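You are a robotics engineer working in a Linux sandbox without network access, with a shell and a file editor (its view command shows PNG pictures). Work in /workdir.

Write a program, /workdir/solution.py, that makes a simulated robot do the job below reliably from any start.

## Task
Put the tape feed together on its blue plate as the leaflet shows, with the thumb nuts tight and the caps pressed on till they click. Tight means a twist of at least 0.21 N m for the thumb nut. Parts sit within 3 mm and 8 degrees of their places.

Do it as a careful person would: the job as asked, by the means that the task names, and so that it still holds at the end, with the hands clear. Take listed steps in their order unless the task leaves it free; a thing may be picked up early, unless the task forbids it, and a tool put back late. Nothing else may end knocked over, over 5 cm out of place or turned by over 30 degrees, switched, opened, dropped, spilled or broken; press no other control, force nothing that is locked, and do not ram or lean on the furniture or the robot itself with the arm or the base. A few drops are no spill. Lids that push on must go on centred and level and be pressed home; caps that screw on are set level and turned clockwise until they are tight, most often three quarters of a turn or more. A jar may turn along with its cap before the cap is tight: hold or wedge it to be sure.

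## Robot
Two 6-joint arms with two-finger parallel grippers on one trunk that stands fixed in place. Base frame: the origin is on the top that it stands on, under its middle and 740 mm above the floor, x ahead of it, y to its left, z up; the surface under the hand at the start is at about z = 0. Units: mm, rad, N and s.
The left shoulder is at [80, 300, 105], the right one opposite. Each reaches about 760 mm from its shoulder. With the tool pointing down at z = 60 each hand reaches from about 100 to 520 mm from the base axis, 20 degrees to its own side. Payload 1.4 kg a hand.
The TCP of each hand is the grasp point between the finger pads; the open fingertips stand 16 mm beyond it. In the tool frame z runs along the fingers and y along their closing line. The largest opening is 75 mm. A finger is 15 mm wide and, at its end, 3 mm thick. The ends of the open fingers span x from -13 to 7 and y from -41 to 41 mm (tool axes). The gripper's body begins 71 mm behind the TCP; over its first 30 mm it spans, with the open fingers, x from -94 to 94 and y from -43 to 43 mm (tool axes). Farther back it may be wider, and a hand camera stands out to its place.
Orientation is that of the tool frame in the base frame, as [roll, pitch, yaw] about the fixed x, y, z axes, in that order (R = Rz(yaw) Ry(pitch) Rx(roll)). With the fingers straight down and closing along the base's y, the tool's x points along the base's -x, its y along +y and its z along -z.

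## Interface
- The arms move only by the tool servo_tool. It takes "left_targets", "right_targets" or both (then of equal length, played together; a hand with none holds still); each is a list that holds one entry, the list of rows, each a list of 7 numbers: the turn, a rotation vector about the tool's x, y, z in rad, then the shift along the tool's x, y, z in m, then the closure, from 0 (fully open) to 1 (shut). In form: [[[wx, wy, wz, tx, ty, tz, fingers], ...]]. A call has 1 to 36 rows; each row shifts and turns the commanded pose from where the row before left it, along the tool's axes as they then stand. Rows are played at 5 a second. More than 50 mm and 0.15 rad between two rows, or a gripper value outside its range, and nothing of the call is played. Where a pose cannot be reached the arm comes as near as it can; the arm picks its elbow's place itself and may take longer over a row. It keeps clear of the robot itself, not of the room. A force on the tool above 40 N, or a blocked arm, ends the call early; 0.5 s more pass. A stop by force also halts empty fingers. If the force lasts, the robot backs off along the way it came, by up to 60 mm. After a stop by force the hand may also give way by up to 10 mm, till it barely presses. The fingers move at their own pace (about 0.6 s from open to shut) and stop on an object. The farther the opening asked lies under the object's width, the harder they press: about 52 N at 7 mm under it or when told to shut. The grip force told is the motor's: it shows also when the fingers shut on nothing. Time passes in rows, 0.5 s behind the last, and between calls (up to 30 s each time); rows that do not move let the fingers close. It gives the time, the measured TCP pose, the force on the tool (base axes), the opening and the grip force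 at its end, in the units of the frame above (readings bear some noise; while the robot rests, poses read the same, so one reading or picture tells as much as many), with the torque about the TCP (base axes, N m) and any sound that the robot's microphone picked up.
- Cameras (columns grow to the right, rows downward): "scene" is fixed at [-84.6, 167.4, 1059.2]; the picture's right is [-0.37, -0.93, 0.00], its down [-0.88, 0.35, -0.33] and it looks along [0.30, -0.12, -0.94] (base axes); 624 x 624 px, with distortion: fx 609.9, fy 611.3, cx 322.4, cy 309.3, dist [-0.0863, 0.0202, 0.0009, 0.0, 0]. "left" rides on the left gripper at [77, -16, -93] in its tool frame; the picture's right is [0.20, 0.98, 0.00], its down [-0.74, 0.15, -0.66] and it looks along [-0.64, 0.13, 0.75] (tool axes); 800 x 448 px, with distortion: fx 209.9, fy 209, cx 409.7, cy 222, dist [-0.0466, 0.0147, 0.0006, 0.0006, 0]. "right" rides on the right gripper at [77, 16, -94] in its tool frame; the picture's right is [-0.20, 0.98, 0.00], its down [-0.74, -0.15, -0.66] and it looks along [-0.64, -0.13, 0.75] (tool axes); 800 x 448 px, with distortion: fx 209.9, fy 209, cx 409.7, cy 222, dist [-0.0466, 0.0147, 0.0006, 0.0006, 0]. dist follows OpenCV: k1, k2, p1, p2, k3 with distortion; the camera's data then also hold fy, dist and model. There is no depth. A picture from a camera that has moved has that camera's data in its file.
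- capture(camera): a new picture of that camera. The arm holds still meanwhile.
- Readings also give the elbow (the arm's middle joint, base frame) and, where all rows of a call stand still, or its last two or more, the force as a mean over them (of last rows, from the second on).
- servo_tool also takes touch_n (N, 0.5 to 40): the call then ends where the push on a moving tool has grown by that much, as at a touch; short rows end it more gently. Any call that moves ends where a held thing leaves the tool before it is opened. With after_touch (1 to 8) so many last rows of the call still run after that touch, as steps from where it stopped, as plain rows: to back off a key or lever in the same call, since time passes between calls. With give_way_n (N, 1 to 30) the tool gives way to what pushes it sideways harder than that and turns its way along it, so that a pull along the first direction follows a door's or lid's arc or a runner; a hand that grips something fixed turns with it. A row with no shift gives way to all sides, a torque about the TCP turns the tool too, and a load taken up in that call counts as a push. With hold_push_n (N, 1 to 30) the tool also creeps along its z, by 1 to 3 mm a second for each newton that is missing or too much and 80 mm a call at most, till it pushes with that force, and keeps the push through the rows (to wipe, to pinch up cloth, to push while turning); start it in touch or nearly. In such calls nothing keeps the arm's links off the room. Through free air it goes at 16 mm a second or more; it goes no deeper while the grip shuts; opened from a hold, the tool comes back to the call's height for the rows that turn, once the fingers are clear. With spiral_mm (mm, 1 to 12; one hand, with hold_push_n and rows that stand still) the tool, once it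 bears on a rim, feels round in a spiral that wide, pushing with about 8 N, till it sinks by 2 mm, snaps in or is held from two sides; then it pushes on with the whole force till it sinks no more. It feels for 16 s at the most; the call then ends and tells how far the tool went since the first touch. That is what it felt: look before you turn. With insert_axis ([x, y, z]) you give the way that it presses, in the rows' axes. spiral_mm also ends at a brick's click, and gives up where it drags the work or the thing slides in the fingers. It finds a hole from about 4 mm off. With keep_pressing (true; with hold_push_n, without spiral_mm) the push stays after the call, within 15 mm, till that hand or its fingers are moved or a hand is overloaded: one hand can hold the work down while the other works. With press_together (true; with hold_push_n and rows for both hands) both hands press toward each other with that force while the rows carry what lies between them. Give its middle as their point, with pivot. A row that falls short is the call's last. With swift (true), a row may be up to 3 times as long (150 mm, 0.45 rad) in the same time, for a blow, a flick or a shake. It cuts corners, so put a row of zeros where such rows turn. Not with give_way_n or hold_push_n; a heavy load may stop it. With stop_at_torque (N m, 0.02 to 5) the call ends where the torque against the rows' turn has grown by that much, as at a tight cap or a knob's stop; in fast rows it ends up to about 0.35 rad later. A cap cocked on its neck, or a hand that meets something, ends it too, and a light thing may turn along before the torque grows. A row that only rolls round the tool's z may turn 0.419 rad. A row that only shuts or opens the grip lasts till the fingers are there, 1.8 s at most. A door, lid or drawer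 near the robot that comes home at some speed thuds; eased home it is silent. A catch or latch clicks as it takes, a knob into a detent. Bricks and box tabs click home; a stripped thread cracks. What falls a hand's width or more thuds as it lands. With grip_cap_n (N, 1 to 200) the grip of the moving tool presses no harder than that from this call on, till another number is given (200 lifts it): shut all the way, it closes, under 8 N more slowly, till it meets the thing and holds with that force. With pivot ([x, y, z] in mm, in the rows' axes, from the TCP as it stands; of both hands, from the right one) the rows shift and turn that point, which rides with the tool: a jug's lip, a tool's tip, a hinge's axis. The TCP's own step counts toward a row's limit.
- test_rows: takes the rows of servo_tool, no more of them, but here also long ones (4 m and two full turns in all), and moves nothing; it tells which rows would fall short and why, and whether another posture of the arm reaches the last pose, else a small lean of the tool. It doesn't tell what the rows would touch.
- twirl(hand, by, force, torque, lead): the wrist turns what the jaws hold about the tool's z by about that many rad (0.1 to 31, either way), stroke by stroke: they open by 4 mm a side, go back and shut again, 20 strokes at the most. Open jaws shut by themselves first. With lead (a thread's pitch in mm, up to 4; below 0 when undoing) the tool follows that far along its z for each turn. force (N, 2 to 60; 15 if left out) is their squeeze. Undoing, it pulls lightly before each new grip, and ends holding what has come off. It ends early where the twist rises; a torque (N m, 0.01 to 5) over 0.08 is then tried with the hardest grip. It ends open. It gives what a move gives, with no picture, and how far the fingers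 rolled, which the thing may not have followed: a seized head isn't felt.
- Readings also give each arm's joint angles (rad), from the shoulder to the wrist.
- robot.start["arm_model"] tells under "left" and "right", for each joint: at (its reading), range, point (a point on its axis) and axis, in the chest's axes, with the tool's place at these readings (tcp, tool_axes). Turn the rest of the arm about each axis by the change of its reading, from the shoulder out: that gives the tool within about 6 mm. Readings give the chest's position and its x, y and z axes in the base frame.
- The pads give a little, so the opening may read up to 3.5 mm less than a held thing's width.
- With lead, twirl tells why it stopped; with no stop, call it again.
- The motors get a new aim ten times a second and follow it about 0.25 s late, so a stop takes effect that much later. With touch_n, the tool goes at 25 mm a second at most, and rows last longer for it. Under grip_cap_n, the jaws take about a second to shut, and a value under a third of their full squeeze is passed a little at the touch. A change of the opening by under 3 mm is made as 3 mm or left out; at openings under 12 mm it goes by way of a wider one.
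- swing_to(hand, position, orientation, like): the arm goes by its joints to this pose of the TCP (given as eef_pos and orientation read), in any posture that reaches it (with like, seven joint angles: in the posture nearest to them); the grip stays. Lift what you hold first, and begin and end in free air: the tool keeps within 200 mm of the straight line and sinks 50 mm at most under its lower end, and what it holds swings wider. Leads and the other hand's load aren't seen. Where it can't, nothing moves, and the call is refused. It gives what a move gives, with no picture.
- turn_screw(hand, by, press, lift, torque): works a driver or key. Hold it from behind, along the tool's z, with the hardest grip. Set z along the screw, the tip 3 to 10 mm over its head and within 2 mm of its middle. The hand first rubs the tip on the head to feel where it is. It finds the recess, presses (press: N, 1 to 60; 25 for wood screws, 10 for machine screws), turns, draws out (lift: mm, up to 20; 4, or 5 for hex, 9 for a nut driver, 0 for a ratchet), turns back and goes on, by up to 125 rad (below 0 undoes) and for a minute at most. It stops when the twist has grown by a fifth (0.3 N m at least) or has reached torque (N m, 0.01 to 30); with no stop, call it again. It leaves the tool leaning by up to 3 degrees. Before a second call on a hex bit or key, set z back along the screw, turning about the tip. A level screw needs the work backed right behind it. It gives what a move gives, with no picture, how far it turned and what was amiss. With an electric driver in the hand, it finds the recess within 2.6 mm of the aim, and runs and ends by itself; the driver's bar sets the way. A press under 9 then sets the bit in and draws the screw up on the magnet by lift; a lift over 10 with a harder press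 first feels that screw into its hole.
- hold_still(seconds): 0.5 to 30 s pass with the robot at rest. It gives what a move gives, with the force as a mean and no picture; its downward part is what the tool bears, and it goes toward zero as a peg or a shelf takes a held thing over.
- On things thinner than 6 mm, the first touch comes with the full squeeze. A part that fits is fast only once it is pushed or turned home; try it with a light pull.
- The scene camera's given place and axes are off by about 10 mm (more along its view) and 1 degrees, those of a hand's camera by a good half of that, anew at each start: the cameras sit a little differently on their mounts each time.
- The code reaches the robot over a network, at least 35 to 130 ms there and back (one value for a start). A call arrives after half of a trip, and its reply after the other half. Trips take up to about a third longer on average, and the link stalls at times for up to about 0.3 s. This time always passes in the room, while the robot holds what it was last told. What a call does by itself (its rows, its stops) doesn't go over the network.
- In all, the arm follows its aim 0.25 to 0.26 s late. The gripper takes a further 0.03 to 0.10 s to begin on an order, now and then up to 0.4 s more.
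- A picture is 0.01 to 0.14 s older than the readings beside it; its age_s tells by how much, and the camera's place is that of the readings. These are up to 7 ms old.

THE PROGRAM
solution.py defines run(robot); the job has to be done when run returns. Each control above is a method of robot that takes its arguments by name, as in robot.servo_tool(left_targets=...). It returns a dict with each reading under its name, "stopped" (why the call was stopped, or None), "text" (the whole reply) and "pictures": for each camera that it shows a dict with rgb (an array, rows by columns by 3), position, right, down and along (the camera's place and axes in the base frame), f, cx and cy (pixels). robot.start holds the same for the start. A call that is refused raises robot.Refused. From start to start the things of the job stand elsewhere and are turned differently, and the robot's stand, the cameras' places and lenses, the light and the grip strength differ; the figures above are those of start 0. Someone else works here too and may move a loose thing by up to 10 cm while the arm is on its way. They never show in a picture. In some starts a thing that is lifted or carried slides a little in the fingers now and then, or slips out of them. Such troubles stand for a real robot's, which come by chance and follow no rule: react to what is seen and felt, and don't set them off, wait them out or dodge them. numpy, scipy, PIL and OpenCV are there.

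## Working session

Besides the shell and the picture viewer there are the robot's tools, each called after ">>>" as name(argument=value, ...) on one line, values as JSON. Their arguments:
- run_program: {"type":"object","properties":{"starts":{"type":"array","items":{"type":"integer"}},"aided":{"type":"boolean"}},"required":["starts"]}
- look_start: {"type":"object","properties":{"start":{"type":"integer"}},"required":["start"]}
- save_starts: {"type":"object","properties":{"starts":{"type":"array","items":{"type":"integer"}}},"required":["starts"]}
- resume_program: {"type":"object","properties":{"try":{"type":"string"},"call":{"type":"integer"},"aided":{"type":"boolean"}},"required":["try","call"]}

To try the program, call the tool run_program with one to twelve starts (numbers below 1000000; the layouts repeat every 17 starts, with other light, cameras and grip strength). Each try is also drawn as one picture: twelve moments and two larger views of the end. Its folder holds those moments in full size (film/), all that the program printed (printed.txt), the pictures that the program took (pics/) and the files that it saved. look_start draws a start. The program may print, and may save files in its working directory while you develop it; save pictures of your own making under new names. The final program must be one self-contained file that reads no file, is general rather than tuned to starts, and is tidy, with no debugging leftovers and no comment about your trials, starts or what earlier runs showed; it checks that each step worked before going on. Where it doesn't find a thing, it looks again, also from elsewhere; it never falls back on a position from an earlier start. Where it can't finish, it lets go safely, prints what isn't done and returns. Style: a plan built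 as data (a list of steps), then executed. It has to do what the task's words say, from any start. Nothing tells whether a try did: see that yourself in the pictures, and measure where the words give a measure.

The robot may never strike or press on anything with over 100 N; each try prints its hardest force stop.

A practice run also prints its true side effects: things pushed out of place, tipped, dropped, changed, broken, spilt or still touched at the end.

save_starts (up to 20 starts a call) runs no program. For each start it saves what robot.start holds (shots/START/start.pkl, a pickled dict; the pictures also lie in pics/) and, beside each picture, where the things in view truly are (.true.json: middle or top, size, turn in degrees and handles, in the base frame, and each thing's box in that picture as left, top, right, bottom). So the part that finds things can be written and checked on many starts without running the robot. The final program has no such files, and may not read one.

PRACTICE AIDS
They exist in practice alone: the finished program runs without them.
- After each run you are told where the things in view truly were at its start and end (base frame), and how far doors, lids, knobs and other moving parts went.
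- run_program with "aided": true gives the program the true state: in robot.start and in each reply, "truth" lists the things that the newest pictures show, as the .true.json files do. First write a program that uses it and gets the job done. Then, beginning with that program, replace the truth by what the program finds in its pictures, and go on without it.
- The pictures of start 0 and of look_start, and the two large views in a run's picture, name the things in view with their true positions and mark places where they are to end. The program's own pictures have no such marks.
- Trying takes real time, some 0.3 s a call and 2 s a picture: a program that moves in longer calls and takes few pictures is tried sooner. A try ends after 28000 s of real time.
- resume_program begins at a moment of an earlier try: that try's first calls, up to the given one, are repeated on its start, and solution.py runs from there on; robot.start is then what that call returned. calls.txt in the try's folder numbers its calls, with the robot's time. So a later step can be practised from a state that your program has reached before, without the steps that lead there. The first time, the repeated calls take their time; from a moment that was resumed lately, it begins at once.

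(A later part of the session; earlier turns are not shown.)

View /workdir/runs/057_start124/film.png

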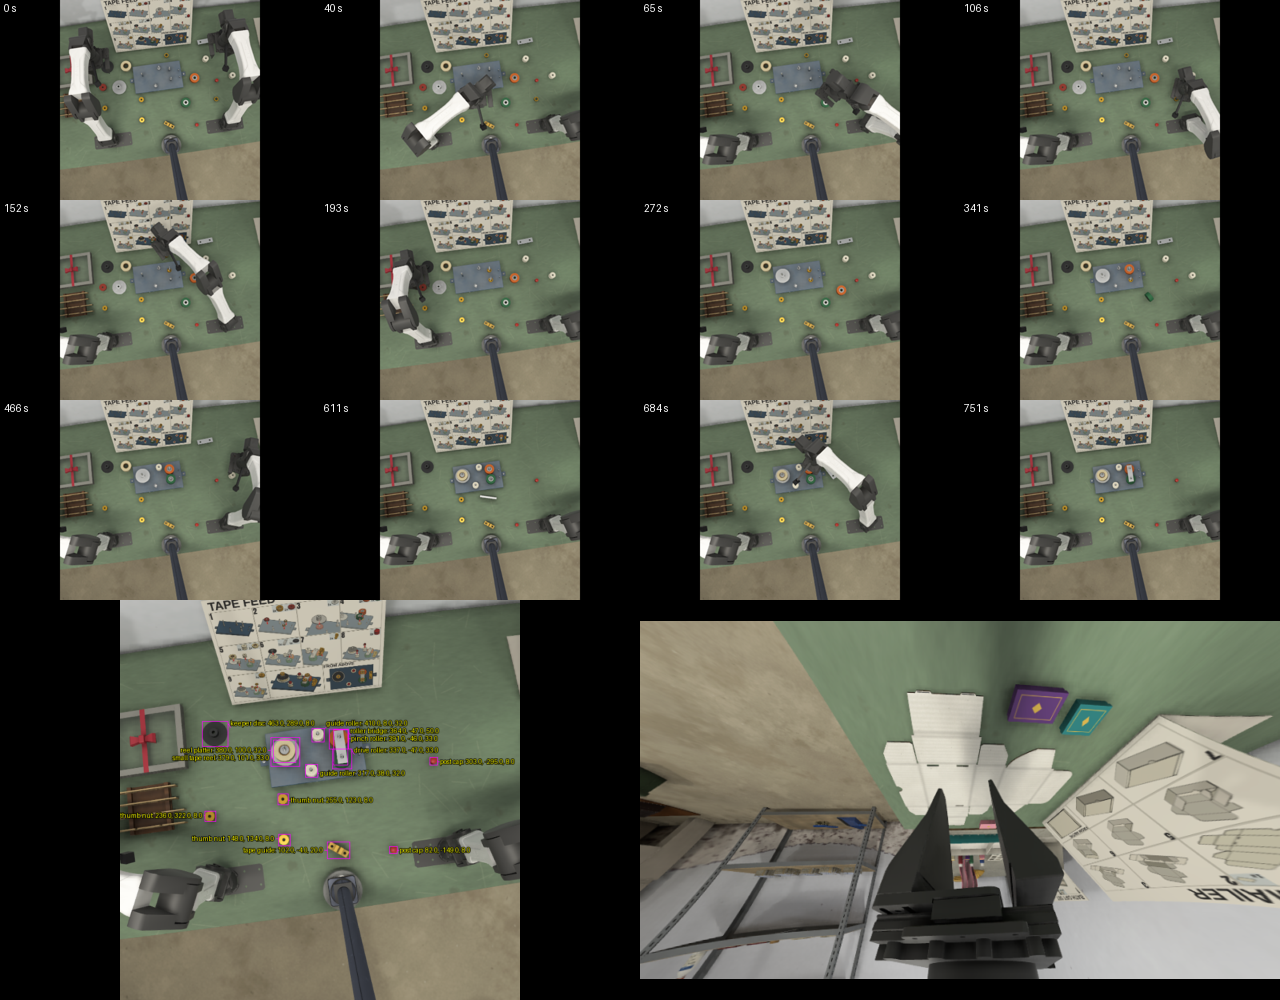

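```bash
cd /workdir; cat src/a_geometry.py src/b_kit.py
```

```text
"""Puts the tape feed together on its blue plate, in the order of the leaflet.

Lengths are in mm and angles in rad. Things are found by fitting their outlines to the pictures.
The plate, whose shape is known, serves to work out where each hand truly is.
"""
import itertools
from contextlib import suppress
from dataclasses import dataclass, field, replace
from functools import cache, cached_property

import cv2
import numpy as np

UP = np.array([0.0, 0.0, 1.0])
AMPLE = 20.0


# ---------------------------------------------------------------- poses and shapes

def turn(vector):
    """Rotation matrix of a rotation vector."""
    return cv2.Rodrigues(np.asarray(vector, float))[0]


def turn_vector(R):
    """Rotation vector of a rotation matrix."""
    axis = np.array([R[2, 1] - R[1, 2], R[0, 2] - R[2, 0], R[1, 0] - R[0, 1]]) / 2
    sine, cosine = np.linalg.norm(axis), (np.trace(R) - 1) / 2
    if cosine < -0.99:
        return cv2.Rodrigues(R)[0].ravel()
    return axis * (np.arctan2(sine, cosine) / sine if sine > 1e-9 else 1.0)


def turn_onto(a, b):
    """The shortest rotation that takes the unit vector a to the unit vector b."""
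    axis = np.cross(a, b)
    sine = np.linalg.norm(axis)
    return turn(axis / sine * np.arctan2(sine, a @ b)) if sine > 1e-9 else np.eye(3)


def wrap(angle, period=2 * np.pi):
    return (angle + period / 2) % period - period / 2


def unit(v):
    return v / np.maximum(np.linalg.norm(v, axis=-1, keepdims=True), 1e-9)


def heading(bearing):
    return np.array([np.cos(bearing), np.sin(bearing), 0.0])


def leaning(bearing, lean):
    """The turn that swings the lower end of an upright thing toward that bearing."""
    return turn(heading(bearing - np.pi / 2) * lean)


def flat_gap(a, b):
    """Distance between two points as seen from above."""
    return float(np.hypot(a[0] - b[0], a[1] - b[1]))


class Pose:
    """A rigid placing: a @ b chains two of them, and pose(points) maps points."""

    def __init__(self, p=(0, 0, 0), R=None):
        self.p = np.array(p, float)
        self.R = np.eye(3) if R is None else R

    @staticmethod
    def upright(p, yaw=0.0):
        return Pose(p, turn(UP * yaw))

    def __call__(self, points):
        return np.asarray(points, float) @ self.R.T + self.p

    def __matmul__(self, other):
        return Pose(self(other.p), self.R @ other.R)

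    @property
    def inverse(self):
        return Pose(-self.p @ self.R, self.R.T)

    @property
    def yaw(self):
        return float(np.arctan2(-self.R[0, 1], self.R[1, 1]))

    @property
    def tilt(self):
        return float(np.arccos(np.clip(self.R[2, 2], -1, 1)))

    @property
    def leans(self):
        return self.tilt > 0.1

    def facing(self, yaw):
        """With the same origin and z axis, and turned to that yaw."""
        return Pose(self.p, turn_onto(UP, self.R[:, 2]) @ turn(UP * yaw))

    def shifted(self, by):
        return Pose(self.p + by, self.R)

    def nudged(self, twist):
        """Shifted by twist[:3] and turned by twist[3:] about its own origin, in the outer axes."""
        return Pose(self.p + twist[:3], turn(twist[3:]) @ self.R)

    def twist_to(self, other):
        return np.r_[other.p - self.p, turn_vector(other.R @ self.R.T)]


def segment(a, b, step):
    """Points and tangents along a straight edge."""
    a, b = np.array(a, float), np.array(b, float)
    count = max(1, int(np.linalg.norm(b - a) / step))
    points = a + (b - a) * ((np.arange(count) + 0.5) / count)[:, None]
    return points, np.tile(unit(b - a), (count, 1))


def circle(x, y, z, r, step):
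    """Points and tangents round a level circle."""
    count = max(10, int(2 * np.pi * r / step))
    angle = np.arange(count) * 2 * np.pi / count
    c, s = np.cos(angle), np.sin(angle)
    return np.c_[x + r * c, y + r * s, np.full(count, z)], np.c_[-s, c, np.zeros(count)]


@dataclass(frozen=True)
class Drum:
    """An upright cylinder."""
    r: float
    z0: float
    z1: float
    x: float = 0.0
    y: float = 0.0

    def distance(self, points):
        radial = np.hypot(points[:, 0] - self.x, points[:, 1] - self.y) - self.r
        axial = np.maximum(self.z0 - points[:, 2], points[:, 2] - self.z1)
        return np.hypot(np.maximum(radial, 0), np.maximum(axial, 0)) + np.minimum(np.maximum(radial, axial), 0)

    def cuts(self, eye, points, swell):
        """Which of the lines from the eye to the points pass through it."""
        o, d = eye[:2] - (self.x, self.y), points - eye + 1e-9
        a, b = (d[:, :2] ** 2).sum(1), d[:, :2] @ o
        square = b * b - a * (o @ o - (self.r + swell) ** 2)
        root = np.sqrt(np.maximum(square, 0))
        ends = (np.array([[self.z0 - swell], [self.z1 + swell]]) - eye[2]) / d[:, 2]
        enter = np.maximum(np.maximum((-b - root) / a, ends.min(0)), 0)
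        leave = np.minimum(np.minimum((root - b) / a, ends.max(0)), 1)
        return (square > 0) & (enter < leave)

    def edges(self, eye, step):
        found = [circle(self.x, self.y, z, self.r, step) for z in (self.z0, self.z1)]
        away = flat_gap(eye, (self.x, self.y))
        if away > self.r and self.z1 - self.z0 > 5:
            for sign in (-1, 1):
                angle = np.arctan2(eye[1] - self.y, eye[0] - self.x) + sign * np.arccos(self.r / away)
                x, y = self.x + self.r * np.cos(angle), self.y + self.r * np.sin(angle)
                found.append(segment((x, y, self.z0), (x, y, self.z1), step * 1.5))
        return found


class Dome(Drum):
    """Stands for a low dome, which shows edges only from the side."""

    def edges(self, eye, step):
        return super().edges(eye, step) if abs(unit(eye)[2]) < 0.3 else []


class Prism:
    """A convex solid between two level rectangles, each given as (x0, x1, y0, y1, z)."""

    def __init__(self, one, other):
        self.corners = np.array([[(x0, y0, z), (x1, y0, z), (x1, y1, z), (x0, y1, z)]
                                 for x0, x1, y0, y1, z in (one, other)], float)
        a, b = self.corners
        self.z1 = max(one[4], other[4])
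        normals = np.vstack([np.cross(np.roll(a, -1, 0) - a, b - a), UP, UP])
        anchors = np.vstack([a, a[0], b[0]])
        inward = ((self.corners.mean((0, 1)) - anchors) * normals).sum(1) > 0
        self.normals = unit(np.where(inward[:, None], -normals, normals))
        self.offsets = (self.normals * anchors).sum(1)

    def distance(self, points):
        return (points @ self.normals.T - self.offsets).max(1)

    def cuts(self, eye, points, swell):
        """Which of the lines from the eye to the points pass through it."""
        rate = (points - eye) @ self.normals.T + 1e-9
        meet = (self.offsets + swell - self.normals @ eye) / rate
        return np.where(rate < 0, meet, 0).max(1) < np.minimum(np.where(rate > 0, meet, 1).min(1), 1)

    def edges(self, eye, step):
        a, b = self.corners
        return [segment(p, q, step) for i in range(4)
                for p, q in ((a[i - 1], a[i]), (b[i - 1], b[i]), (a[i], b[i]))]


def block(x0, x1, y0, y1, z0, z1):
    return Prism((x0, x1, y0, y1, z0), (x0, x1, y0, y1, z1))


class Tipped:
    """A solid that has been tipped over into a pose."""
    z1 = np.inf

    def __init__(self, solid, pose):
        self.solid, self.pose, self.back = solid, pose, pose.inverse

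    def distance(self, points):
        return self.solid.distance(self.back(points))

    def cuts(self, eye, points, swell):
        return self.solid.cuts(self.back(eye), self.back(points), swell)

    def edges(self, eye, step):
        return [(self.pose(points), tangents @ self.back.R)
                for points, tangents in self.solid.edges(self.back(eye), step)]


@dataclass(eq=False)
class Shape:
    """Solids in their own frame, the colours they may show and the circles (x, y, z, r) drawn on them."""
    solids: list
    hues: str = 'black'
    marks: list = field(default_factory=list)

    @cached_property
    def points(self):
        return self.edges(np.zeros(3), 7)[0]

    @cached_property
    def bounds(self):
        return self.points.min(0), self.points.max(0)

    @cached_property
    def round(self):
        return all(isinstance(solid, Drum) and solid.x == solid.y == 0 for solid in self.solids)

    @property
    def height(self):
        return self.bounds[1][2]

    def cuts(self, eye, points, swell):
        return np.any([solid.cuts(eye, points, swell) for solid in self.solids], axis=0)

    def edges(self, eye, step):
        found = [edge for solid in self.solids for edge in solid.edges(eye, step)]
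        found += [circle(*mark, step) for mark in self.marks]
        return np.vstack([edge[0] for edge in found]), np.vstack([edge[1] for edge in found])


@dataclass(eq=False)
class Body:
    """A shape that stands somewhere."""
    shape: Shape
    pose: Pose

    @property
    def points(self):
        return self.pose(self.shape.points)

    @property
    def middle(self):
        return self.pose(UP * self.shape.height / 2)

    def gap(self, points, floor):
        """How near the nearest of the points comes to those of its solids that rise above the floor."""
        local, (low, high) = self.pose.inverse(points), self.shape.bounds
        local = local[((local > low - AMPLE) & (local < high + AMPLE)).all(1)]
        solids = [solid for solid in self.shape.solids if len(local) and self.pose.p[2] + solid.z1 > floor]
        return min([AMPLE] + [solid.distance(local).min() for solid in solids])

    def cuts(self, eye, points, swell):
        back = self.pose.inverse
        return self.shape.cuts(back(eye), back(points), swell)


def clearance(points, obstacles, floor=-1.0):
    return min(body.gap(points, floor) for body in obstacles)


# ---------------------------------------------------------------- the kit and the gripper

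# Colours as (log red/green, log blue/green, log brightness) against the green top, each with its spread.
HUES = {
    'top': ((0.0, -0.01, -0.15), (0.05, 0.06, 0.6)),
    'blue': ((0.03, 0.30, 0.0), (0.04, 0.06, 0.6)),
    'steel': ((0.12, 0.20, 0.5), (0.03, 0.04, 0.35)),
    'black': ((0.12, 0.19, -0.85), (0.08, 0.09, 0.3)),
    'white': ((0.15, 0.11, 0.6), (0.03, 0.035, 0.35)),
    'cream': ((0.2, -0.02, 0.55), (0.04, 0.06, 0.4)),
    'brass': ((0.3, -0.75, 0.3), (0.13, 0.28, 0.6)),
    'orange': ((0.78, -0.5, 0.4), (0.12, 0.16, 0.5)),
    'green': ((-0.52, -0.18, -0.3), (0.16, 0.08, 0.5)),
    'red': ((1.0, 0.05, 0.2), (0.25, 0.12, 0.5)),
}

DECK = 12.0
SPINDLE, NEAR_GUIDE, FAR_GUIDE = (15.2, 80.75), (-48.25, 18.2), (45.35, -12.0)
NEAR_AXLE, FAR_AXLE, PINS = (-27.1, -66.3), (27.3, -66.3), ((-19.2, -116.7), (19.2, -116.7))
PLATE = Shape([block(-74.9, 74.9, -130, 130, 0, DECK), block(-11.6, 11.6, 130, 152.4, 0, 4.2),
               block(-11.6, 11.6, -152.4, -130, 0, 4.2), Drum(3.8, DECK, 74.9, *SPINDLE)]
              + [Drum(r, DECK, z, *at) for at in (NEAR_GUIDE, FAR_GUIDE) for r, z in ((8.8, 19.9), (3.8, 53.5))]
              + [Drum(r, DECK, z, *at) for at in (NEAR_AXLE, FAR_AXLE) for r, z in ((6.4, 44.2), (3.8, 70.4))]
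              + [Drum(2.8, DECK, 27, *at) for at in PINS], 'blue')
# The leaflet's face, and the room that it takes up together with its stand.
SHEET = Shape([Prism((0, 0.5, -211.5, 211.5, 5.5), (151, 151.5, -211.5, 211.5, 268))], 'cream white')
LEAFLET = Shape([Prism((-3, 200, -211.5, 211.5, 0), (151, 200, -211.5, 211.5, 268))])


@dataclass(frozen=True)
class Grip:
    """A way to take a part: its width there, the fingertips' height, the hand's turn and how far short of the middle.

    With a skew or a slant the fingers come down that far off square, and turn the part as they shut.
    spare is how much wider than the part they are opened.
    """
    width: float
    tips: float
    yaw: float = 0.0
    back: float = 0.0
    skew: float = 0.0
    slant: float = 0.0
    spare: float = 24.0

    @property
    def twist(self):
        """How the part moves as the fingers shut."""
        point = self.tips * UP - self.back * heading(self.yaw)
        return Pose(point, turn(self.skew * UP) @ turn(self.slant * heading(self.yaw))) @ Pose(-point)


@dataclass(eq=False)
class Kind(Shape):
    """A kind of part, with the origin in the middle of its foot. One that lies on its side knows its upright kind.

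    Its ends are solids that show only when it lies on its side.
    """
    name: str = ''
    grips: list = field(default_factory=list)
    soft: bool = False
    upright: 'Kind' = None
    ends: tuple = ()

    @property
    def family(self):
        """The kind as it is when upright."""
        return self.upright or self

    @cached_property
    def period(self):
        """The turn after which a part that is not round looks the same again."""
        return np.pi if abs(self.points[:, 0].mean()) < 0.2 else 2 * np.pi

    @property
    def makeshifts(self):
        """Grips that do for getting a part out of a tight or far place."""
        tight, reach = replace(self.grips[0], spare=12), self.bounds[1][0] - 9
        if self.round or self.upright:
            tips = tight.tips + 1.5 + tight.width / 12
            return [tight] + [replace(tight, tips=tips, slant=way * 0.22) for way in (-1, 1)]
        return ([replace(tight, back=back * reach) for back in (0, -0.7, -0.35, 0.35, 0.7)]
                + [replace(self.grips[0], back=min(reach, 25), skew=way * 0.33, slant=way * 0.22 * (tight.tips > 6))
                   for way in (0, -1, 1)])

    @cached_property
    def on_its_side(self):
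        """This kind as it lies when it has tipped over about its last grip's closing line, with its top toward x."""
        grip = self.grips[-1]
        R = turn([0, np.pi / 2, 0]) @ turn(-grip.yaw * UP)
        pose = Pose((-min(self.height / 2, 12), 0, -(self.points @ R[2]).min()), R)
        solids = [Tipped(solid, pose) for solid in (*self.solids, *self.ends)]
        grips = [Grip(grip.width, pose.p[2] - 7, yaw) for yaw in (0, np.pi)]
        return Kind(solids, self.hues, [], self.name + ' on its side', grips, self.soft, self)


WASHER = Kind([Drum(20.05, 0, 8)], 'red', [(0, 0, 8, 4.5)], 'brake washer', [Grip(40, 1.5)], soft=True)
PLATTER = Kind([Drum(38.9, 1.8, 2.4), Drum(11.75, 2.4, 23)], 'steel white', [(0, 0, 23, 4.5)], 'platter', [Grip(24, 7)])
REEL = Kind([Drum(29, 0, 19)], 'cream white', [(0, 0, 19, 15.6)], 'reel', [Grip(57.5, 4)])
KEEPER = Kind([Drum(35, 0, 3), Drum(11.8, 3, 16)], 'black', [(0, 0, 16, 4.5)], 'keeper', [Grip(23.5, 5.5)])
BUSH = Kind([Drum(11.9, 0, 10)], 'brass', [(0, 0, 10, 7.1)], 'bush', [Grip(24, 2)])
DRIVE_ROLLER, PINCH_ROLLER = (Kind([Drum(25.6, 0, 22)], hue, [(0, 0, 22, 13.7), (0, 0, 22, 7.1)], name, [Grip(51, 5)])
                              for hue, name in (('green', 'drive roller'), ('orange', 'pinch roller')))
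# The bridge's sides mirror what is round it, so only its upper face stands for it.
BRIDGE = Kind([block(-43.8, 43.8, -13, 13, 9.4, 10)], 'steel white', [(x, 0, 10, 4.6) for x in (-27.1, 27.1)],
              'bridge', [Grip(26, 2)])
BRIDGE_ON_EDGE = Kind([block(-43.8, 43.8, -5, 5, 25.4, 26)], 'steel white', [], 'bridge on its edge', [Grip(10, 16)],
                      upright=BRIDGE)
GUIDE_ROLLER = Kind([Drum(16, 0, 2), Drum(12, 2, 22), Drum(16, 22, 24)], 'white cream steel', [(0, 0, 24, 4.5)],
                    'guide roller', [Grip(32, 1)])
TAPE_GUIDE = Kind([block(-28.2, 28.2, -9, 9, 0, 20), block(-11, -2.3, -9, 9, 20, 40), block(2.3, 11, -9, 9, 20, 40)],
                  'brass', [(x, 0, 20, 3.6) for x in (-19.2, 19.2)], 'tape guide',
                  [Grip(18, 8), Grip(56.4, 5, np.pi / 2)])
NUT = Kind([Drum(7, 0, 4.8), Drum(13.5, 4.8, 15)], 'brass', [(0, 0, 15, 4.15)], 'thumb nut', [Grip(27.5, 5)],
           ends=(Drum(4.15, 0, 0), Drum(4.15, 15, 15)))
UPTURNED_NUT = Kind([Drum(13.5, 0, 10.2), Drum(7, 10.2, 15)], 'brass', [(0, 0, 15, 4.15)], 'upturned thumb nut',
                    [Grip(27.5, 2)], upright=NUT)
CAP = Kind([Drum(8.95, 0, 12.9)], 'red', [], 'cap', [Grip(17.7, 2)], ends=(Drum(4.2, 0, 0), Dome(5, 12.9, 15.4)))

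# A finger in the tool frame, from its tip up: z, x of its far edge, y of its inner and outer face.
FINGER_LEVELS = ((16, -4.2, 0.1, 2.56), (0, -18.5, 0.16, 5.45), (-11.7, -29.1, 0.94, 7.54),
                 (-32, -47.3, 2.17, 15.97), (-54, -75, 3.3, 25.1), (-71, -94, 3.3, 25.1))
FINGER_FRONT, FINGER_TIP, WIDEST = 7.0, 16.0, 75.0


def fingers(opening):
    """Both fingers in the tool frame."""
    def section(level, sign):
        z, far, inner, outer = level
        return far, FINGER_FRONT, sign * (opening / 2 + inner), sign * (opening / 2 + outer), z
    return Shape([Prism(section(a, sign), section(b, sign))
                  for sign in (-1, 1) for a, b in zip(FINGER_LEVELS, FINGER_LEVELS[1:])])


@cache
def gripper_points(opening, outward):
    """Points on the fingers, body, camera and wrist of the left (outward 1) or right gripper, in the tool frame."""
    levels, points = np.array(FINGER_LEVELS[::-1]), []
    for z in (16, 12, 7, 1, -6, -13, -21, -30, -39, -48, -58):
        far, inner, outer = (np.interp(z, levels[:, 0], levels[:, i]) for i in (1, 2, 3))
        points += [(x, sign * (opening / 2 + y), z) for x in np.linspace(far, FINGER_FRONT, int((19 - far) / 7))
                   for y in (inner, outer) for sign in (-1, 1)]
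    half = max(44, opening / 2 + 26)
    points += itertools.product(range(-96, 17, 14), np.linspace(-half, half, 9), [-70])
    points += itertools.product((-96, -40, 16), (-half, 0, half), [-85])
    points += itertools.product((66, 81, 96), np.array([0, 16, 32]) * -outward, (-82, -100, -116))
    points += [(x, -12 * outward, -95) for x in (25, 38, 52)]
    return np.vstack([points] + [circle(-42, 0, z, 34, 20)[0] for z in (-105, -135, -170, -210)])
```

```bash
cd /workdir; cat src/c_vision.py
```

```text
# ---------------------------------------------------------------- pictures

CELL = 4


def level_grid(xs, ys):
    """Points on the top between these bounds, in rows along x."""
    x, y = np.meshgrid(np.arange(*xs, CELL), np.arange(*ys, CELL))
    return np.stack([x, y, 0.0 * x], -1)


TOP = level_grid((-40, 760), (-700, 700))


def camera_pose(picture):
    """The camera's pose as the picture tells it."""
    u, _, v = np.linalg.svd(np.array([picture['right'], picture['down'], picture['along']], float).T)
    return Pose(picture['position'], u @ v)


def stiffness(shift, spin):
    """Information matrix of a pose that is known to within these spreads (one, or one per axis)."""
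    return np.diag(1 / np.r_[np.broadcast_to(shift, 3), np.broadcast_to(spin, 3)] ** 2)


def carry(lever):
    """Takes a twist about one point to the same motion as a twist about a point that lies a lever away."""
    matrix = np.eye(6)
    matrix[:3, 3:] = np.cross(np.eye(3), lever).T
    return matrix


def sample(image, pixels):
    pixels = pixels.astype(np.float32)
    return cv2.remap(image, pixels[..., 0], pixels[..., 1], cv2.INTER_LINEAR, borderMode=cv2.BORDER_REPLICATE)


class Shot:
    """A picture, where it was taken from, and which colour each pixel shows."""

    def __init__(self, picture, pose):
        self.pose = pose
        self.focal = np.array([picture['f'], picture.get('fy', picture['f'])], float)
        self.centre = np.array([picture['cx'], picture['cy']], float)
        self.distortion = np.r_[np.array(picture.get('dist', []), float), np.zeros(5)][:5]
        rgb = np.asarray(picture['rgb'], np.float32)
        self.size = np.array(rgb.shape[1::-1])
        self.tone = (rgb / 255) ** 1.6
        self.hues = self._classify(np.log(cv2.GaussianBlur(rgb, (0, 0), 0.7) + 3))

    def _classify(self, logs):
        """Colours are judged against the top, which is the greenest thing in view but for vivid ones."""
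        pixels = self.project(level_grid((60, 560), (-480, 360))[::2, ::2])
        top = sample(logs, pixels)[self.shows(pixels)]
        if len(top) < 50:
            top = logs[::8, ::8].reshape(-1, 3)
        green = top[:, 1] - (top[:, 0] + top[:, 2]) / 2
        dull = green < max(0.32, np.percentile(green, 5))
        logs = logs - np.median(top[dull & (green > np.percentile(green[dull], 85) - 0.07)], axis=0)
        red, green, blue = cv2.split(logs)
        traits = red - green, blue - green, np.maximum(np.maximum(red, green), blue)
        best, hues = np.full(red.shape, 16, np.float32), np.full(red.shape, -1, np.int8)
        for index, (means, spreads) in enumerate(HUES.values()):
            gap = sum(((trait - mean) / spread) ** 2 for trait, mean, spread in zip(traits, means, spreads))
            hues[gap < best] = index
            best = np.minimum(best, gap)
        return hues

    def mask(self, hues):
        return np.isin(self.hues, [list(HUES).index(hue) for hue in hues.split()]).astype(np.float32)

    def from_above(self, hues, points):
        """How much of these colours the picture shows at each of a grid of points."""
        pixels = self.project(points)
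        return sample(self.mask(hues), pixels) * self.shows(pixels)

    def clear_of(self, bodies):
        """Which pixels show none of these bodies."""
        pixels = np.mgrid[1:self.size[0]:3, 1:self.size[1]:3].T
        ground, clear = self.on_level(pixels, 0), np.ones(pixels.shape[:2], np.uint8)
        for body in bodies:
            clear[body.cuts(self.pose.p, ground, 3).reshape(clear.shape)] = 0
        return cv2.resize(clear, self.size, interpolation=cv2.INTER_NEAREST)

    def blobs(self, hues, clear):
        """The convex outlines of the patches of these colours, and of the pieces that they fall into at their necks."""
        mask, found = self.mask(hues).astype(np.uint8), []
        for neck in (2, 4, 8, 14):
            disc = cv2.getStructuringElement(cv2.MORPH_ELLIPSE if neck > 2 else cv2.MORPH_RECT, (neck, neck))
            pieces = cv2.morphologyEx(mask, cv2.MORPH_OPEN, disc)
            rims = cv2.findContours(pieces, cv2.RETR_EXTERNAL, cv2.CHAIN_APPROX_SIMPLE)[0]
            mask = cv2.drawContours(mask, rims, -1, 1, cv2.FILLED) * clear
            hulls = (cv2.convexHull(rim).astype(np.float32) - 0.5 for rim in rims)
            found += [hull for hull in hulls
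                      if cv2.contourArea(hull) > 20 and all(overlap(hull, other) < 0.6 for other in found)]
        return found

    def hull(self, body):
        return cv2.convexHull(self.project(body.points).astype(np.float32))

    def project(self, points):
        local = (points - self.pose.p) @ self.pose.R
        x, y = (np.clip(local[..., i] / np.maximum(local[..., 2], 1e-3), -4, 4) for i in (0, 1))
        k1, k2, p1, p2, k3 = self.distortion
        r2 = x * x + y * y
        gain = 1 + r2 * (k1 + r2 * (k2 + r2 * k3))
        bent = np.stack([x * gain + 2 * p1 * x * y + p2 * (r2 + 2 * x * x),
                         y * gain + p1 * (r2 + 2 * y * y) + 2 * p2 * x * y], -1)
        return np.where(local[..., 2:] > 1, bent * self.focal + self.centre, -1e4)

    def on_level(self, pixels, z):
        """Where the lines of sight of these pixels meet the level z; not a number where they never do."""
        matrix = np.array([[self.focal[0], 0, self.centre[0]], [0, self.focal[1], self.centre[1]], [0, 0, 1]])
        flat = cv2.undistortPointsIter(np.asarray(pixels, float).reshape(-1, 1, 2), matrix, self.distortion,
                                       None, None, (cv2.TERM_CRITERIA_COUNT, 30, 0))[:, 0]
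        rays = np.c_[flat, np.ones(len(flat))] @ self.pose.R.T
        return self.pose.p + rays * ((z - self.pose.p[2]) / np.where(rays[:, 2] < -0.05, rays[:, 2], np.nan))[:, None]

    def grain(self, point):
        """How many mm a pixel spans at that point."""
        return float(np.linalg.norm(point - self.pose.p) / self.focal[0])

    def shows(self, pixels, margin=3):
        return ((pixels > margin) & (pixels < self.size - 1 - margin)).all(-1)


class Outline:
    """Points on those edges of a body that a shot should show, each with the direction across its edge.

    On the silhouette that direction points outward.
    """

    def __init__(self, shot, body, screens):
        shape, eye = body.shape, body.pose.inverse(shot.pose.p)
        pixel = np.linalg.norm(eye) / shot.focal[0]
        points, tangents = shape.edges(eye, 1.6 * pixel)
        world = body.pose(points)
        pixels = shot.project(world)
        keep = shot.shows(pixels, 4) & ~shape.cuts(eye, points, -0.25)
        self.expected = int(keep.sum())
        for screen in screens:
            keep &= ~screen.cuts(shot.pose.p, world + 4 * unit(shot.pose.p - world), pixel)
        self.points, self.pixels, world = points[keep], pixels[keep], world[keep]
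        across = unit(np.cross(tangents[keep], self.points - eye)) * pixel
        hits = [shape.cuts(eye, eye + 3 * (self.points + by * across - eye), 0) for by in (0.2, -0.2, 2.5, -2.5)]
        self.rim = hits[0] != hits[1]
        across[hits[0] & self.rim] *= -1
        along = shot.project(world + 0.1 * tangents[keep] @ body.pose.R.T) - self.pixels
        self.weights = np.minimum(np.linalg.norm(along, axis=1) * 10 * pixel, 1) * (self.rim | (hits[2] & hits[3]))
        self.normals = unit(along[:, ::-1] * (-1, 1))
        outward = shot.project(body.pose(self.points + across)) - self.pixels
        self.normals[(outward * self.normals).sum(1) < 0] *= -1

    def profiles(self, image, steps):
        lines = self.pixels[:, None] + self.normals[:, None] * steps[:, None]
        sideways = (self.normals[:, ::-1] * (-0.8, 0.8))[:, None]
        return (sample(image, lines - sideways) + sample(image, lines) + sample(image, lines + sideways)) / 3

    def colour_steps(self, mask, reach):
        """How far out from each silhouette point the body's colour ends, and how clearly."""
        steps = np.arange(-reach - 3.0, reach + 3.5)
        sums = np.cumsum(np.pad(self.profiles(mask, steps), ((0, 0), (1, 0))), axis=1)
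        drops = (sums[:, 3:-4] - sums[:, :-7] - sums[:, 7:] + sums[:, 4:-3]) / 3
        best = (drops - 0.3 * np.abs(steps[3:-3]) / reach).argmax(1)
        return steps[3:-3][best], self.rim * (drops[np.arange(len(best)), best] > 0.5)

    def sharp_steps(self, tone, reach):
        """How far across from each point the picture has an edge, to a fraction of a pixel, and how clearly."""
        steps = np.arange(-reach - 1.75, reach + 2, 0.5)
        lines = self.profiles(tone, steps)
        slopes = np.linalg.norm(lines[:, 3:] - lines[:, :-3], axis=2)
        middles, rows = steps[:-3] + 0.75, np.arange(len(lines))
        peaks = (slopes[:, 2:-2] >= slopes[:, 1:-3]) & (slopes[:, 2:-2] >= slopes[:, 3:-1])
        score = peaks * slopes[:, 2:-2] * np.exp(-(middles[2:-2] / reach) ** 2 * 1.5)
        best = score.argmax(1) + 2
        before, peak, after = (slopes[rows, best + i] for i in (-2, 0, 2))
        bulge = np.maximum(2 * peak - before - after, 1e-6)
        offsets = middles[best] + np.clip(0.5 * (after - before) / bulge, -0.6, 0.6)
        contrast = peak / (np.linalg.norm(lines[rows, best + 1] + lines[rows, best + 2], axis=1) / 2 + 0.06)
        return offsets, peaks.any(1) * np.clip((contrast - 0.06) / 0.12, 0, 1)


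@dataclass
class Fit:
    """A pose that was fitted to a picture, and how well the picture bears it out."""
    pose: Pose
    information: np.ndarray
    support: float = 0.0
    colour: float = 0.0
    share: float = 0.0
    detail: float = 0.0


def fit_body(shot, body, prior, screens=(), coarse=(5,), fine=(2.5, 1.5, 1.5), start=None, select=None):
    """Moves a body till its edges lie on those in the picture: by its colour first, then finely.

    coarse and fine tell how many pixels to search in each round. The prior holds the body to where it was given,
    and select may rule out points of its shape.
    """
    pose, mask = start or body.pose, shot.mask(body.shape.hues)
    if body.shape.round:
        spin = np.r_[0, 0, 0, body.pose.R[:, 2]]
        prior = prior + 1e8 * np.outer(spin, spin)
    for stage, reach in enumerate((*coarse, *fine)):
        outline = Outline(shot, Body(body.shape, pose), screens)
        if len(outline.points) < 8:
            return Fit(body.pose, np.zeros((6, 6)))
        wanted = outline.weights * (select(outline.points) if select else 1)
        sides = outline.profiles(mask, np.array([-3.0, -2, 2, 3]))
        coloured = sides[:, :2].max(1) > sides[:, 2:].min(1) + 0.3
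        if stage < len(coarse):
            offsets, trust = outline.colour_steps(mask, reach)
        else:
            offsets, trust = outline.sharp_steps(shot.tone, reach)
            trust = trust * np.where(outline.rim & ~coloured, 0.15, 1)
        targets, swell = outline.pixels + outline.normals * offsets[:, None], 0.0
        for _ in range(4):
            world = pose(outline.points)
            pixels = shot.project(world)
            misses = ((targets - pixels) * outline.normals).sum(1) - swell * outline.rim
            shifts = shot.project(world[:, None] + 0.01 * np.eye(3)) - pixels[:, None]
            rates = (shifts * outline.normals[:, None]).sum(2) * 100
            rates = np.c_[rates, np.cross(world - pose.p, rates), outline.rim]
            weights = wanted * trust / ((reach / 4) ** 2 + misses ** 2) / 3
            seen = rates.T @ (rates * weights[:, None])
            firmness = 1 / 0.12 ** 2 + 2 * seen[6, 6]
            seen[6, 6] += firmness
            pull = rates.T @ (weights * misses) + np.r_[prior @ pose.twist_to(body.pose), -swell * firmness]
            step = np.linalg.solve(seen + np.pad(prior, (0, 1)), pull)
            pose, swell = pose.nudged(step[:6]), swell + step[6]
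    borne = (np.abs(misses) < max(0.75, 0.75 / shot.grain(pose.p))) & (trust > 0.02)
    return Fit(pose, seen[:6, :6] - np.outer(seen[:6, 6], seen[6, :6]) / seen[6, 6],
               support=float(wanted @ borne / max(wanted.sum(), 1e-6)),
               colour=float(wanted @ (outline.rim & coloured) / max(wanted @ outline.rim, 1e-6)),
               share=len(outline.points) / max(outline.expected, 1),
               detail=float(wanted @ (borne & ~outline.rim) / max(wanted.sum(), 1e-6)))


def best_fit(shot, body, prior, screens=(), reach=8, start=None):
    """The better of two fits: one that goes by the body's colour first, and one by edges alone."""
    coarse = [by for by in (reach, reach / 2, reach / 5) if by > 4]
    fits = (fit_body(shot, body, prior, screens, coarse, start=start),
            fit_body(shot, body, prior, screens, (), (5, 3, 2, 1.5, 1.5), start))
    return max(fits, key=lambda fit: fit.support + 0.4 * fit.colour)


def camera_doubt(shot, body, shift, spin):
    """The prior for a body whose pose is known, in a picture whose camera is known only to within these spreads."""
    lever = carry(shot.pose.p - body.pose.p)
    return lever.T @ stiffness(shift, spin) @ lever


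def find_plate(shots):
    """How clearly (up to 1) these views show a blue patch of the plate's size, and its pose up to half a turn."""
    level = TOP + DECK * UP
    blue = sum(shot.from_above('blue', level) - shot.from_above('top white cream', level) for shot in shots)
    around, found = level_grid((-184, 185), (-184, 185)), []
    for yaw in np.arange(-np.pi / 2, np.pi / 2, 0.04):
        beyond = (np.abs(around @ turn(UP * yaw))[..., :2] - (75, 130)).max(-1)
        deck, border = beyond < 0, (beyond > 8) & (beyond < 28)
        pattern = deck / deck.sum() - border / border.sum()
        match = cv2.filter2D(blue.clip(-1, 1), -1, pattern, borderType=cv2.BORDER_CONSTANT) / 2
        found.append((match.max(), Pose.upright(TOP.reshape(-1, 3)[match.argmax()], yaw)))
    return max(found, key=lambda entry: entry[0])


def rough_fit(shot, plate, screens, shift, spin):
    """Fits the plate to a picture whose camera may be far off, by about these spreads."""
    prior, patch = camera_doubt(shot, plate, shift, spin), Pose(find_plate([shot])[1].p, plate.pose.R)
    starts = [best_fit(shot, plate, prior, screens, 40, start).pose for start in (plate.pose, patch)]
    fits = [best_fit(shot, plate, prior, screens, 12, start) for start in (*starts, patch)]
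    return max(fits, key=lambda fit: fit.support)


def find_leaflet(views):
    """The leaflet's pose, or None, from shots and their screens that are given in the plate's frame."""
    behind = level_grid((80, 330), (-420, 420))
    bare, paper = (sum(shot.from_above(hues, behind) for shot, _ in views) for hues in ('top', SHEET.hues))
    margin = cv2.morphologyEx((paper > 2 * bare + 2).astype(np.uint8), cv2.MORPH_OPEN, np.ones((30, 2), np.uint8))
    if not margin.any():
        return None
    x, y, _ = behind[margin > 0].T
    y = y[x < x.min() + 30]
    pose, prior = Pose((x.min() - 12, (y.min() + y.max()) / 2, 0)), stiffness([6, 10, 0.05], [3e-4, 3e-4, 0.03])
    for shot, screens in views:
        fit = fit_body(shot, Body(SHEET, pose), prior, screens, (16, 8, 4), select=lambda points: points[:, 2] < 150)
        if fit.support > 0.6:
            pose, prior = fit.pose, prior + fit.information / 100
    return pose


def overlap(one, other):
    """How much of the area of two convex outlines they share."""
    areas = cv2.contourArea(one), cv2.contourArea(other)
    shared = min(cv2.intersectConvexConvex(one, other)[0], *areas)
    return shared / max(sum(areas) - shared, 1e-6)


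def centroid(hull):
    moments = cv2.moments(hull)
    return np.array([moments['m10'], moments['m01']]) / moments['m00']


@dataclass(eq=False)
class Part(Body):
    """A loose part, how well a picture bore it out, how many mm a pixel spanned, and how much of it is inner detail."""
    score: float = 0.0
    grain: float = np.inf
    detail: float = 0.0


def is_over(plate, point, margin=0.0):
    return bool(plate.gap(point[None] * (1, 1, 0), -1) <= margin)


def match_part(shot, guess, screens, reach=5):
    """The part fitted to the picture near the guess. One that leans has more play, and so counts for less."""
    height, tilt, worth = (5, 0.2, 0.88) if guess.pose.leans else (1.5, 0.004, 1)
    fit = best_fit(shot, guess, stiffness([15, 15, height], [tilt, tilt, 0.2]), screens, reach)
    outline = Outline(shot, Body(guess.shape, fit.pose), screens) if fit.share > 0.4 else None
    if outline is None or not outline.rim.any():
        return Part(guess.shape, guess.pose)
    on_plate = any(screen.shape is PLATE and is_over(screen, guess.middle) for screen in screens)
    alone = on_plate or outline.profiles(shot.mask('top blue'), np.array([3.0]))[outline.rim].mean()
    score = worth * fit.support * fit.colour * min(1, alone / 0.6) * min(1, fit.share / 0.85)
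    return Part(guess.shape, fit.pose, score, shot.grain(fit.pose.p), fit.detail)


def likely_poses(shot, kind, blob, middle, level, may_lean):
    """The poses in which a part with about that middle, resting on that level, best fills a patch of the picture."""
    def try_out(turns):
        guesses = [Body(kind, Pose((*middle[:2], level - min(0, *kind.points @ R[2])), R)) for R in turns]
        for guess in guesses:
            guess.pose.p += middle - shot.on_level(centroid(shot.hull(guess)), middle[2])[0]
        return guesses, np.array([overlap(blob, shot.hull(guess)) for guess in guesses])

    turns = [turn(UP * yaw) for yaw in ([0] if kind.round else np.arange(0, kind.period, np.pi / 12))]
    guesses, likeness = try_out(turns)
    likeness *= likeness >= np.maximum(np.roll(likeness, 1), np.roll(likeness, -1))
    yield from (guesses[i] for i in np.argsort(-likeness)[:4 if kind.upright else 1] if likeness[i] > 0.4)
    if may_lean and likeness.max() > 0.2:
        guesses, likeness = try_out(leaning(bearing, tilt) @ R for R in turns for tilt in (0.3, 0.65, 1.0)
                                    for bearing in np.arange(8) * np.pi / 4)
        yield from (guesses[i] for i in np.argsort(-likeness)[:5] if likeness[i] > 0.55)


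def resting_levels(shot, kind, pixel, assembly):
    """The heights at which a part that shows at this pixel may rest: on the top, on the plate or on its parts."""
    def foot(level):
        return shot.on_level(pixel, level + kind.height / 2) - UP * kind.height / 2

    plate, *parts = assembly
    tops = [(body.pose.p[2] + solid.z1, body.pose.inverse, solid) for body in parts for solid in body.shape.solids]
    return {DECK * is_over(plate, foot(DECK)[0])} | {2 * round(level / 2) for level, back, solid in tops
                                                     if solid.distance(back(foot(level)))[0] < kind.bounds[1][1]}


def guess_parts(shot, kind, may_lean, blobs, assembly, screens, grain):
    """Where patches of its colour and size hint at a part of this kind."""
    for blob in blobs:
        for level in resting_levels(shot, kind, centroid(blob), assembly if may_lean else assembly[:1]):
            middle = shot.on_level(centroid(blob), level + kind.height / 2)
            if shot.grain(middle) < grain and not any(screen.cuts(shot.pose.p, middle, 0)[0] for screen in screens):
                yield from likely_poses(shot, kind, blob, middle[0], level, may_lean)


def credit(shot, part, assembly):
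    """A match counts for less where it cuts into the assembly, and for nothing where it only shows one of its parts."""
    alike = [body for body in assembly if set(body.shape.hues.split()) & set(part.shape.hues.split())]
    if any(overlap(shot.hull(part), shot.hull(body)) > 0.6 for body in alike):
        return 0.0
    return 1.0 if clearance(part.points, assembly) > -4 else 0.6


def find_parts(shot, kinds, fallen, assembly, screens, grain, expected):
    """The loose parts that a picture shows, as far off as a pixel spans less than the grain.

    Kinds that may have fallen are also looked for tipped over, leaning on things and on top of the assembly.
    """
    tipped = [kind.on_its_side for kind in kinds if kind in fallen]
    tipped += [kind for kind in (UPTURNED_NUT, BRIDGE_ON_EDGE) if kind.upright in kinds and kind.upright in fallen]
    covers = [screen for screen in screens if screen.shape is not PLATE]
    clear = shot.clear_of(covers)
    matches = [match_part(shot, part, screens, 20) for part in expected]
    for kind in kinds + tipped:
        may_lean = kind in fallen or kind is UPTURNED_NUT
        guesses = guess_parts(shot, kind, may_lean, shot.blobs(kind.hues, clear), assembly, covers, grain)
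        matches += [match_part(shot, guess, screens, 8 if guess.pose.leans else 5) for guess in guesses]
    matches = [replace(part, score=part.score * credit(shot, part, assembly)) for part in matches if part.score > 0.4]
    found = []
    for part in sorted(matches, key=lambda part: -part.score * (1 + part.detail / 2)):
        if part.score > 0.4 and all(flat_gap(part.middle, other.middle) > 17
                                    and overlap(shot.hull(part), shot.hull(other)) < 0.45 for other in found):
            found.append(part)
    return found
```

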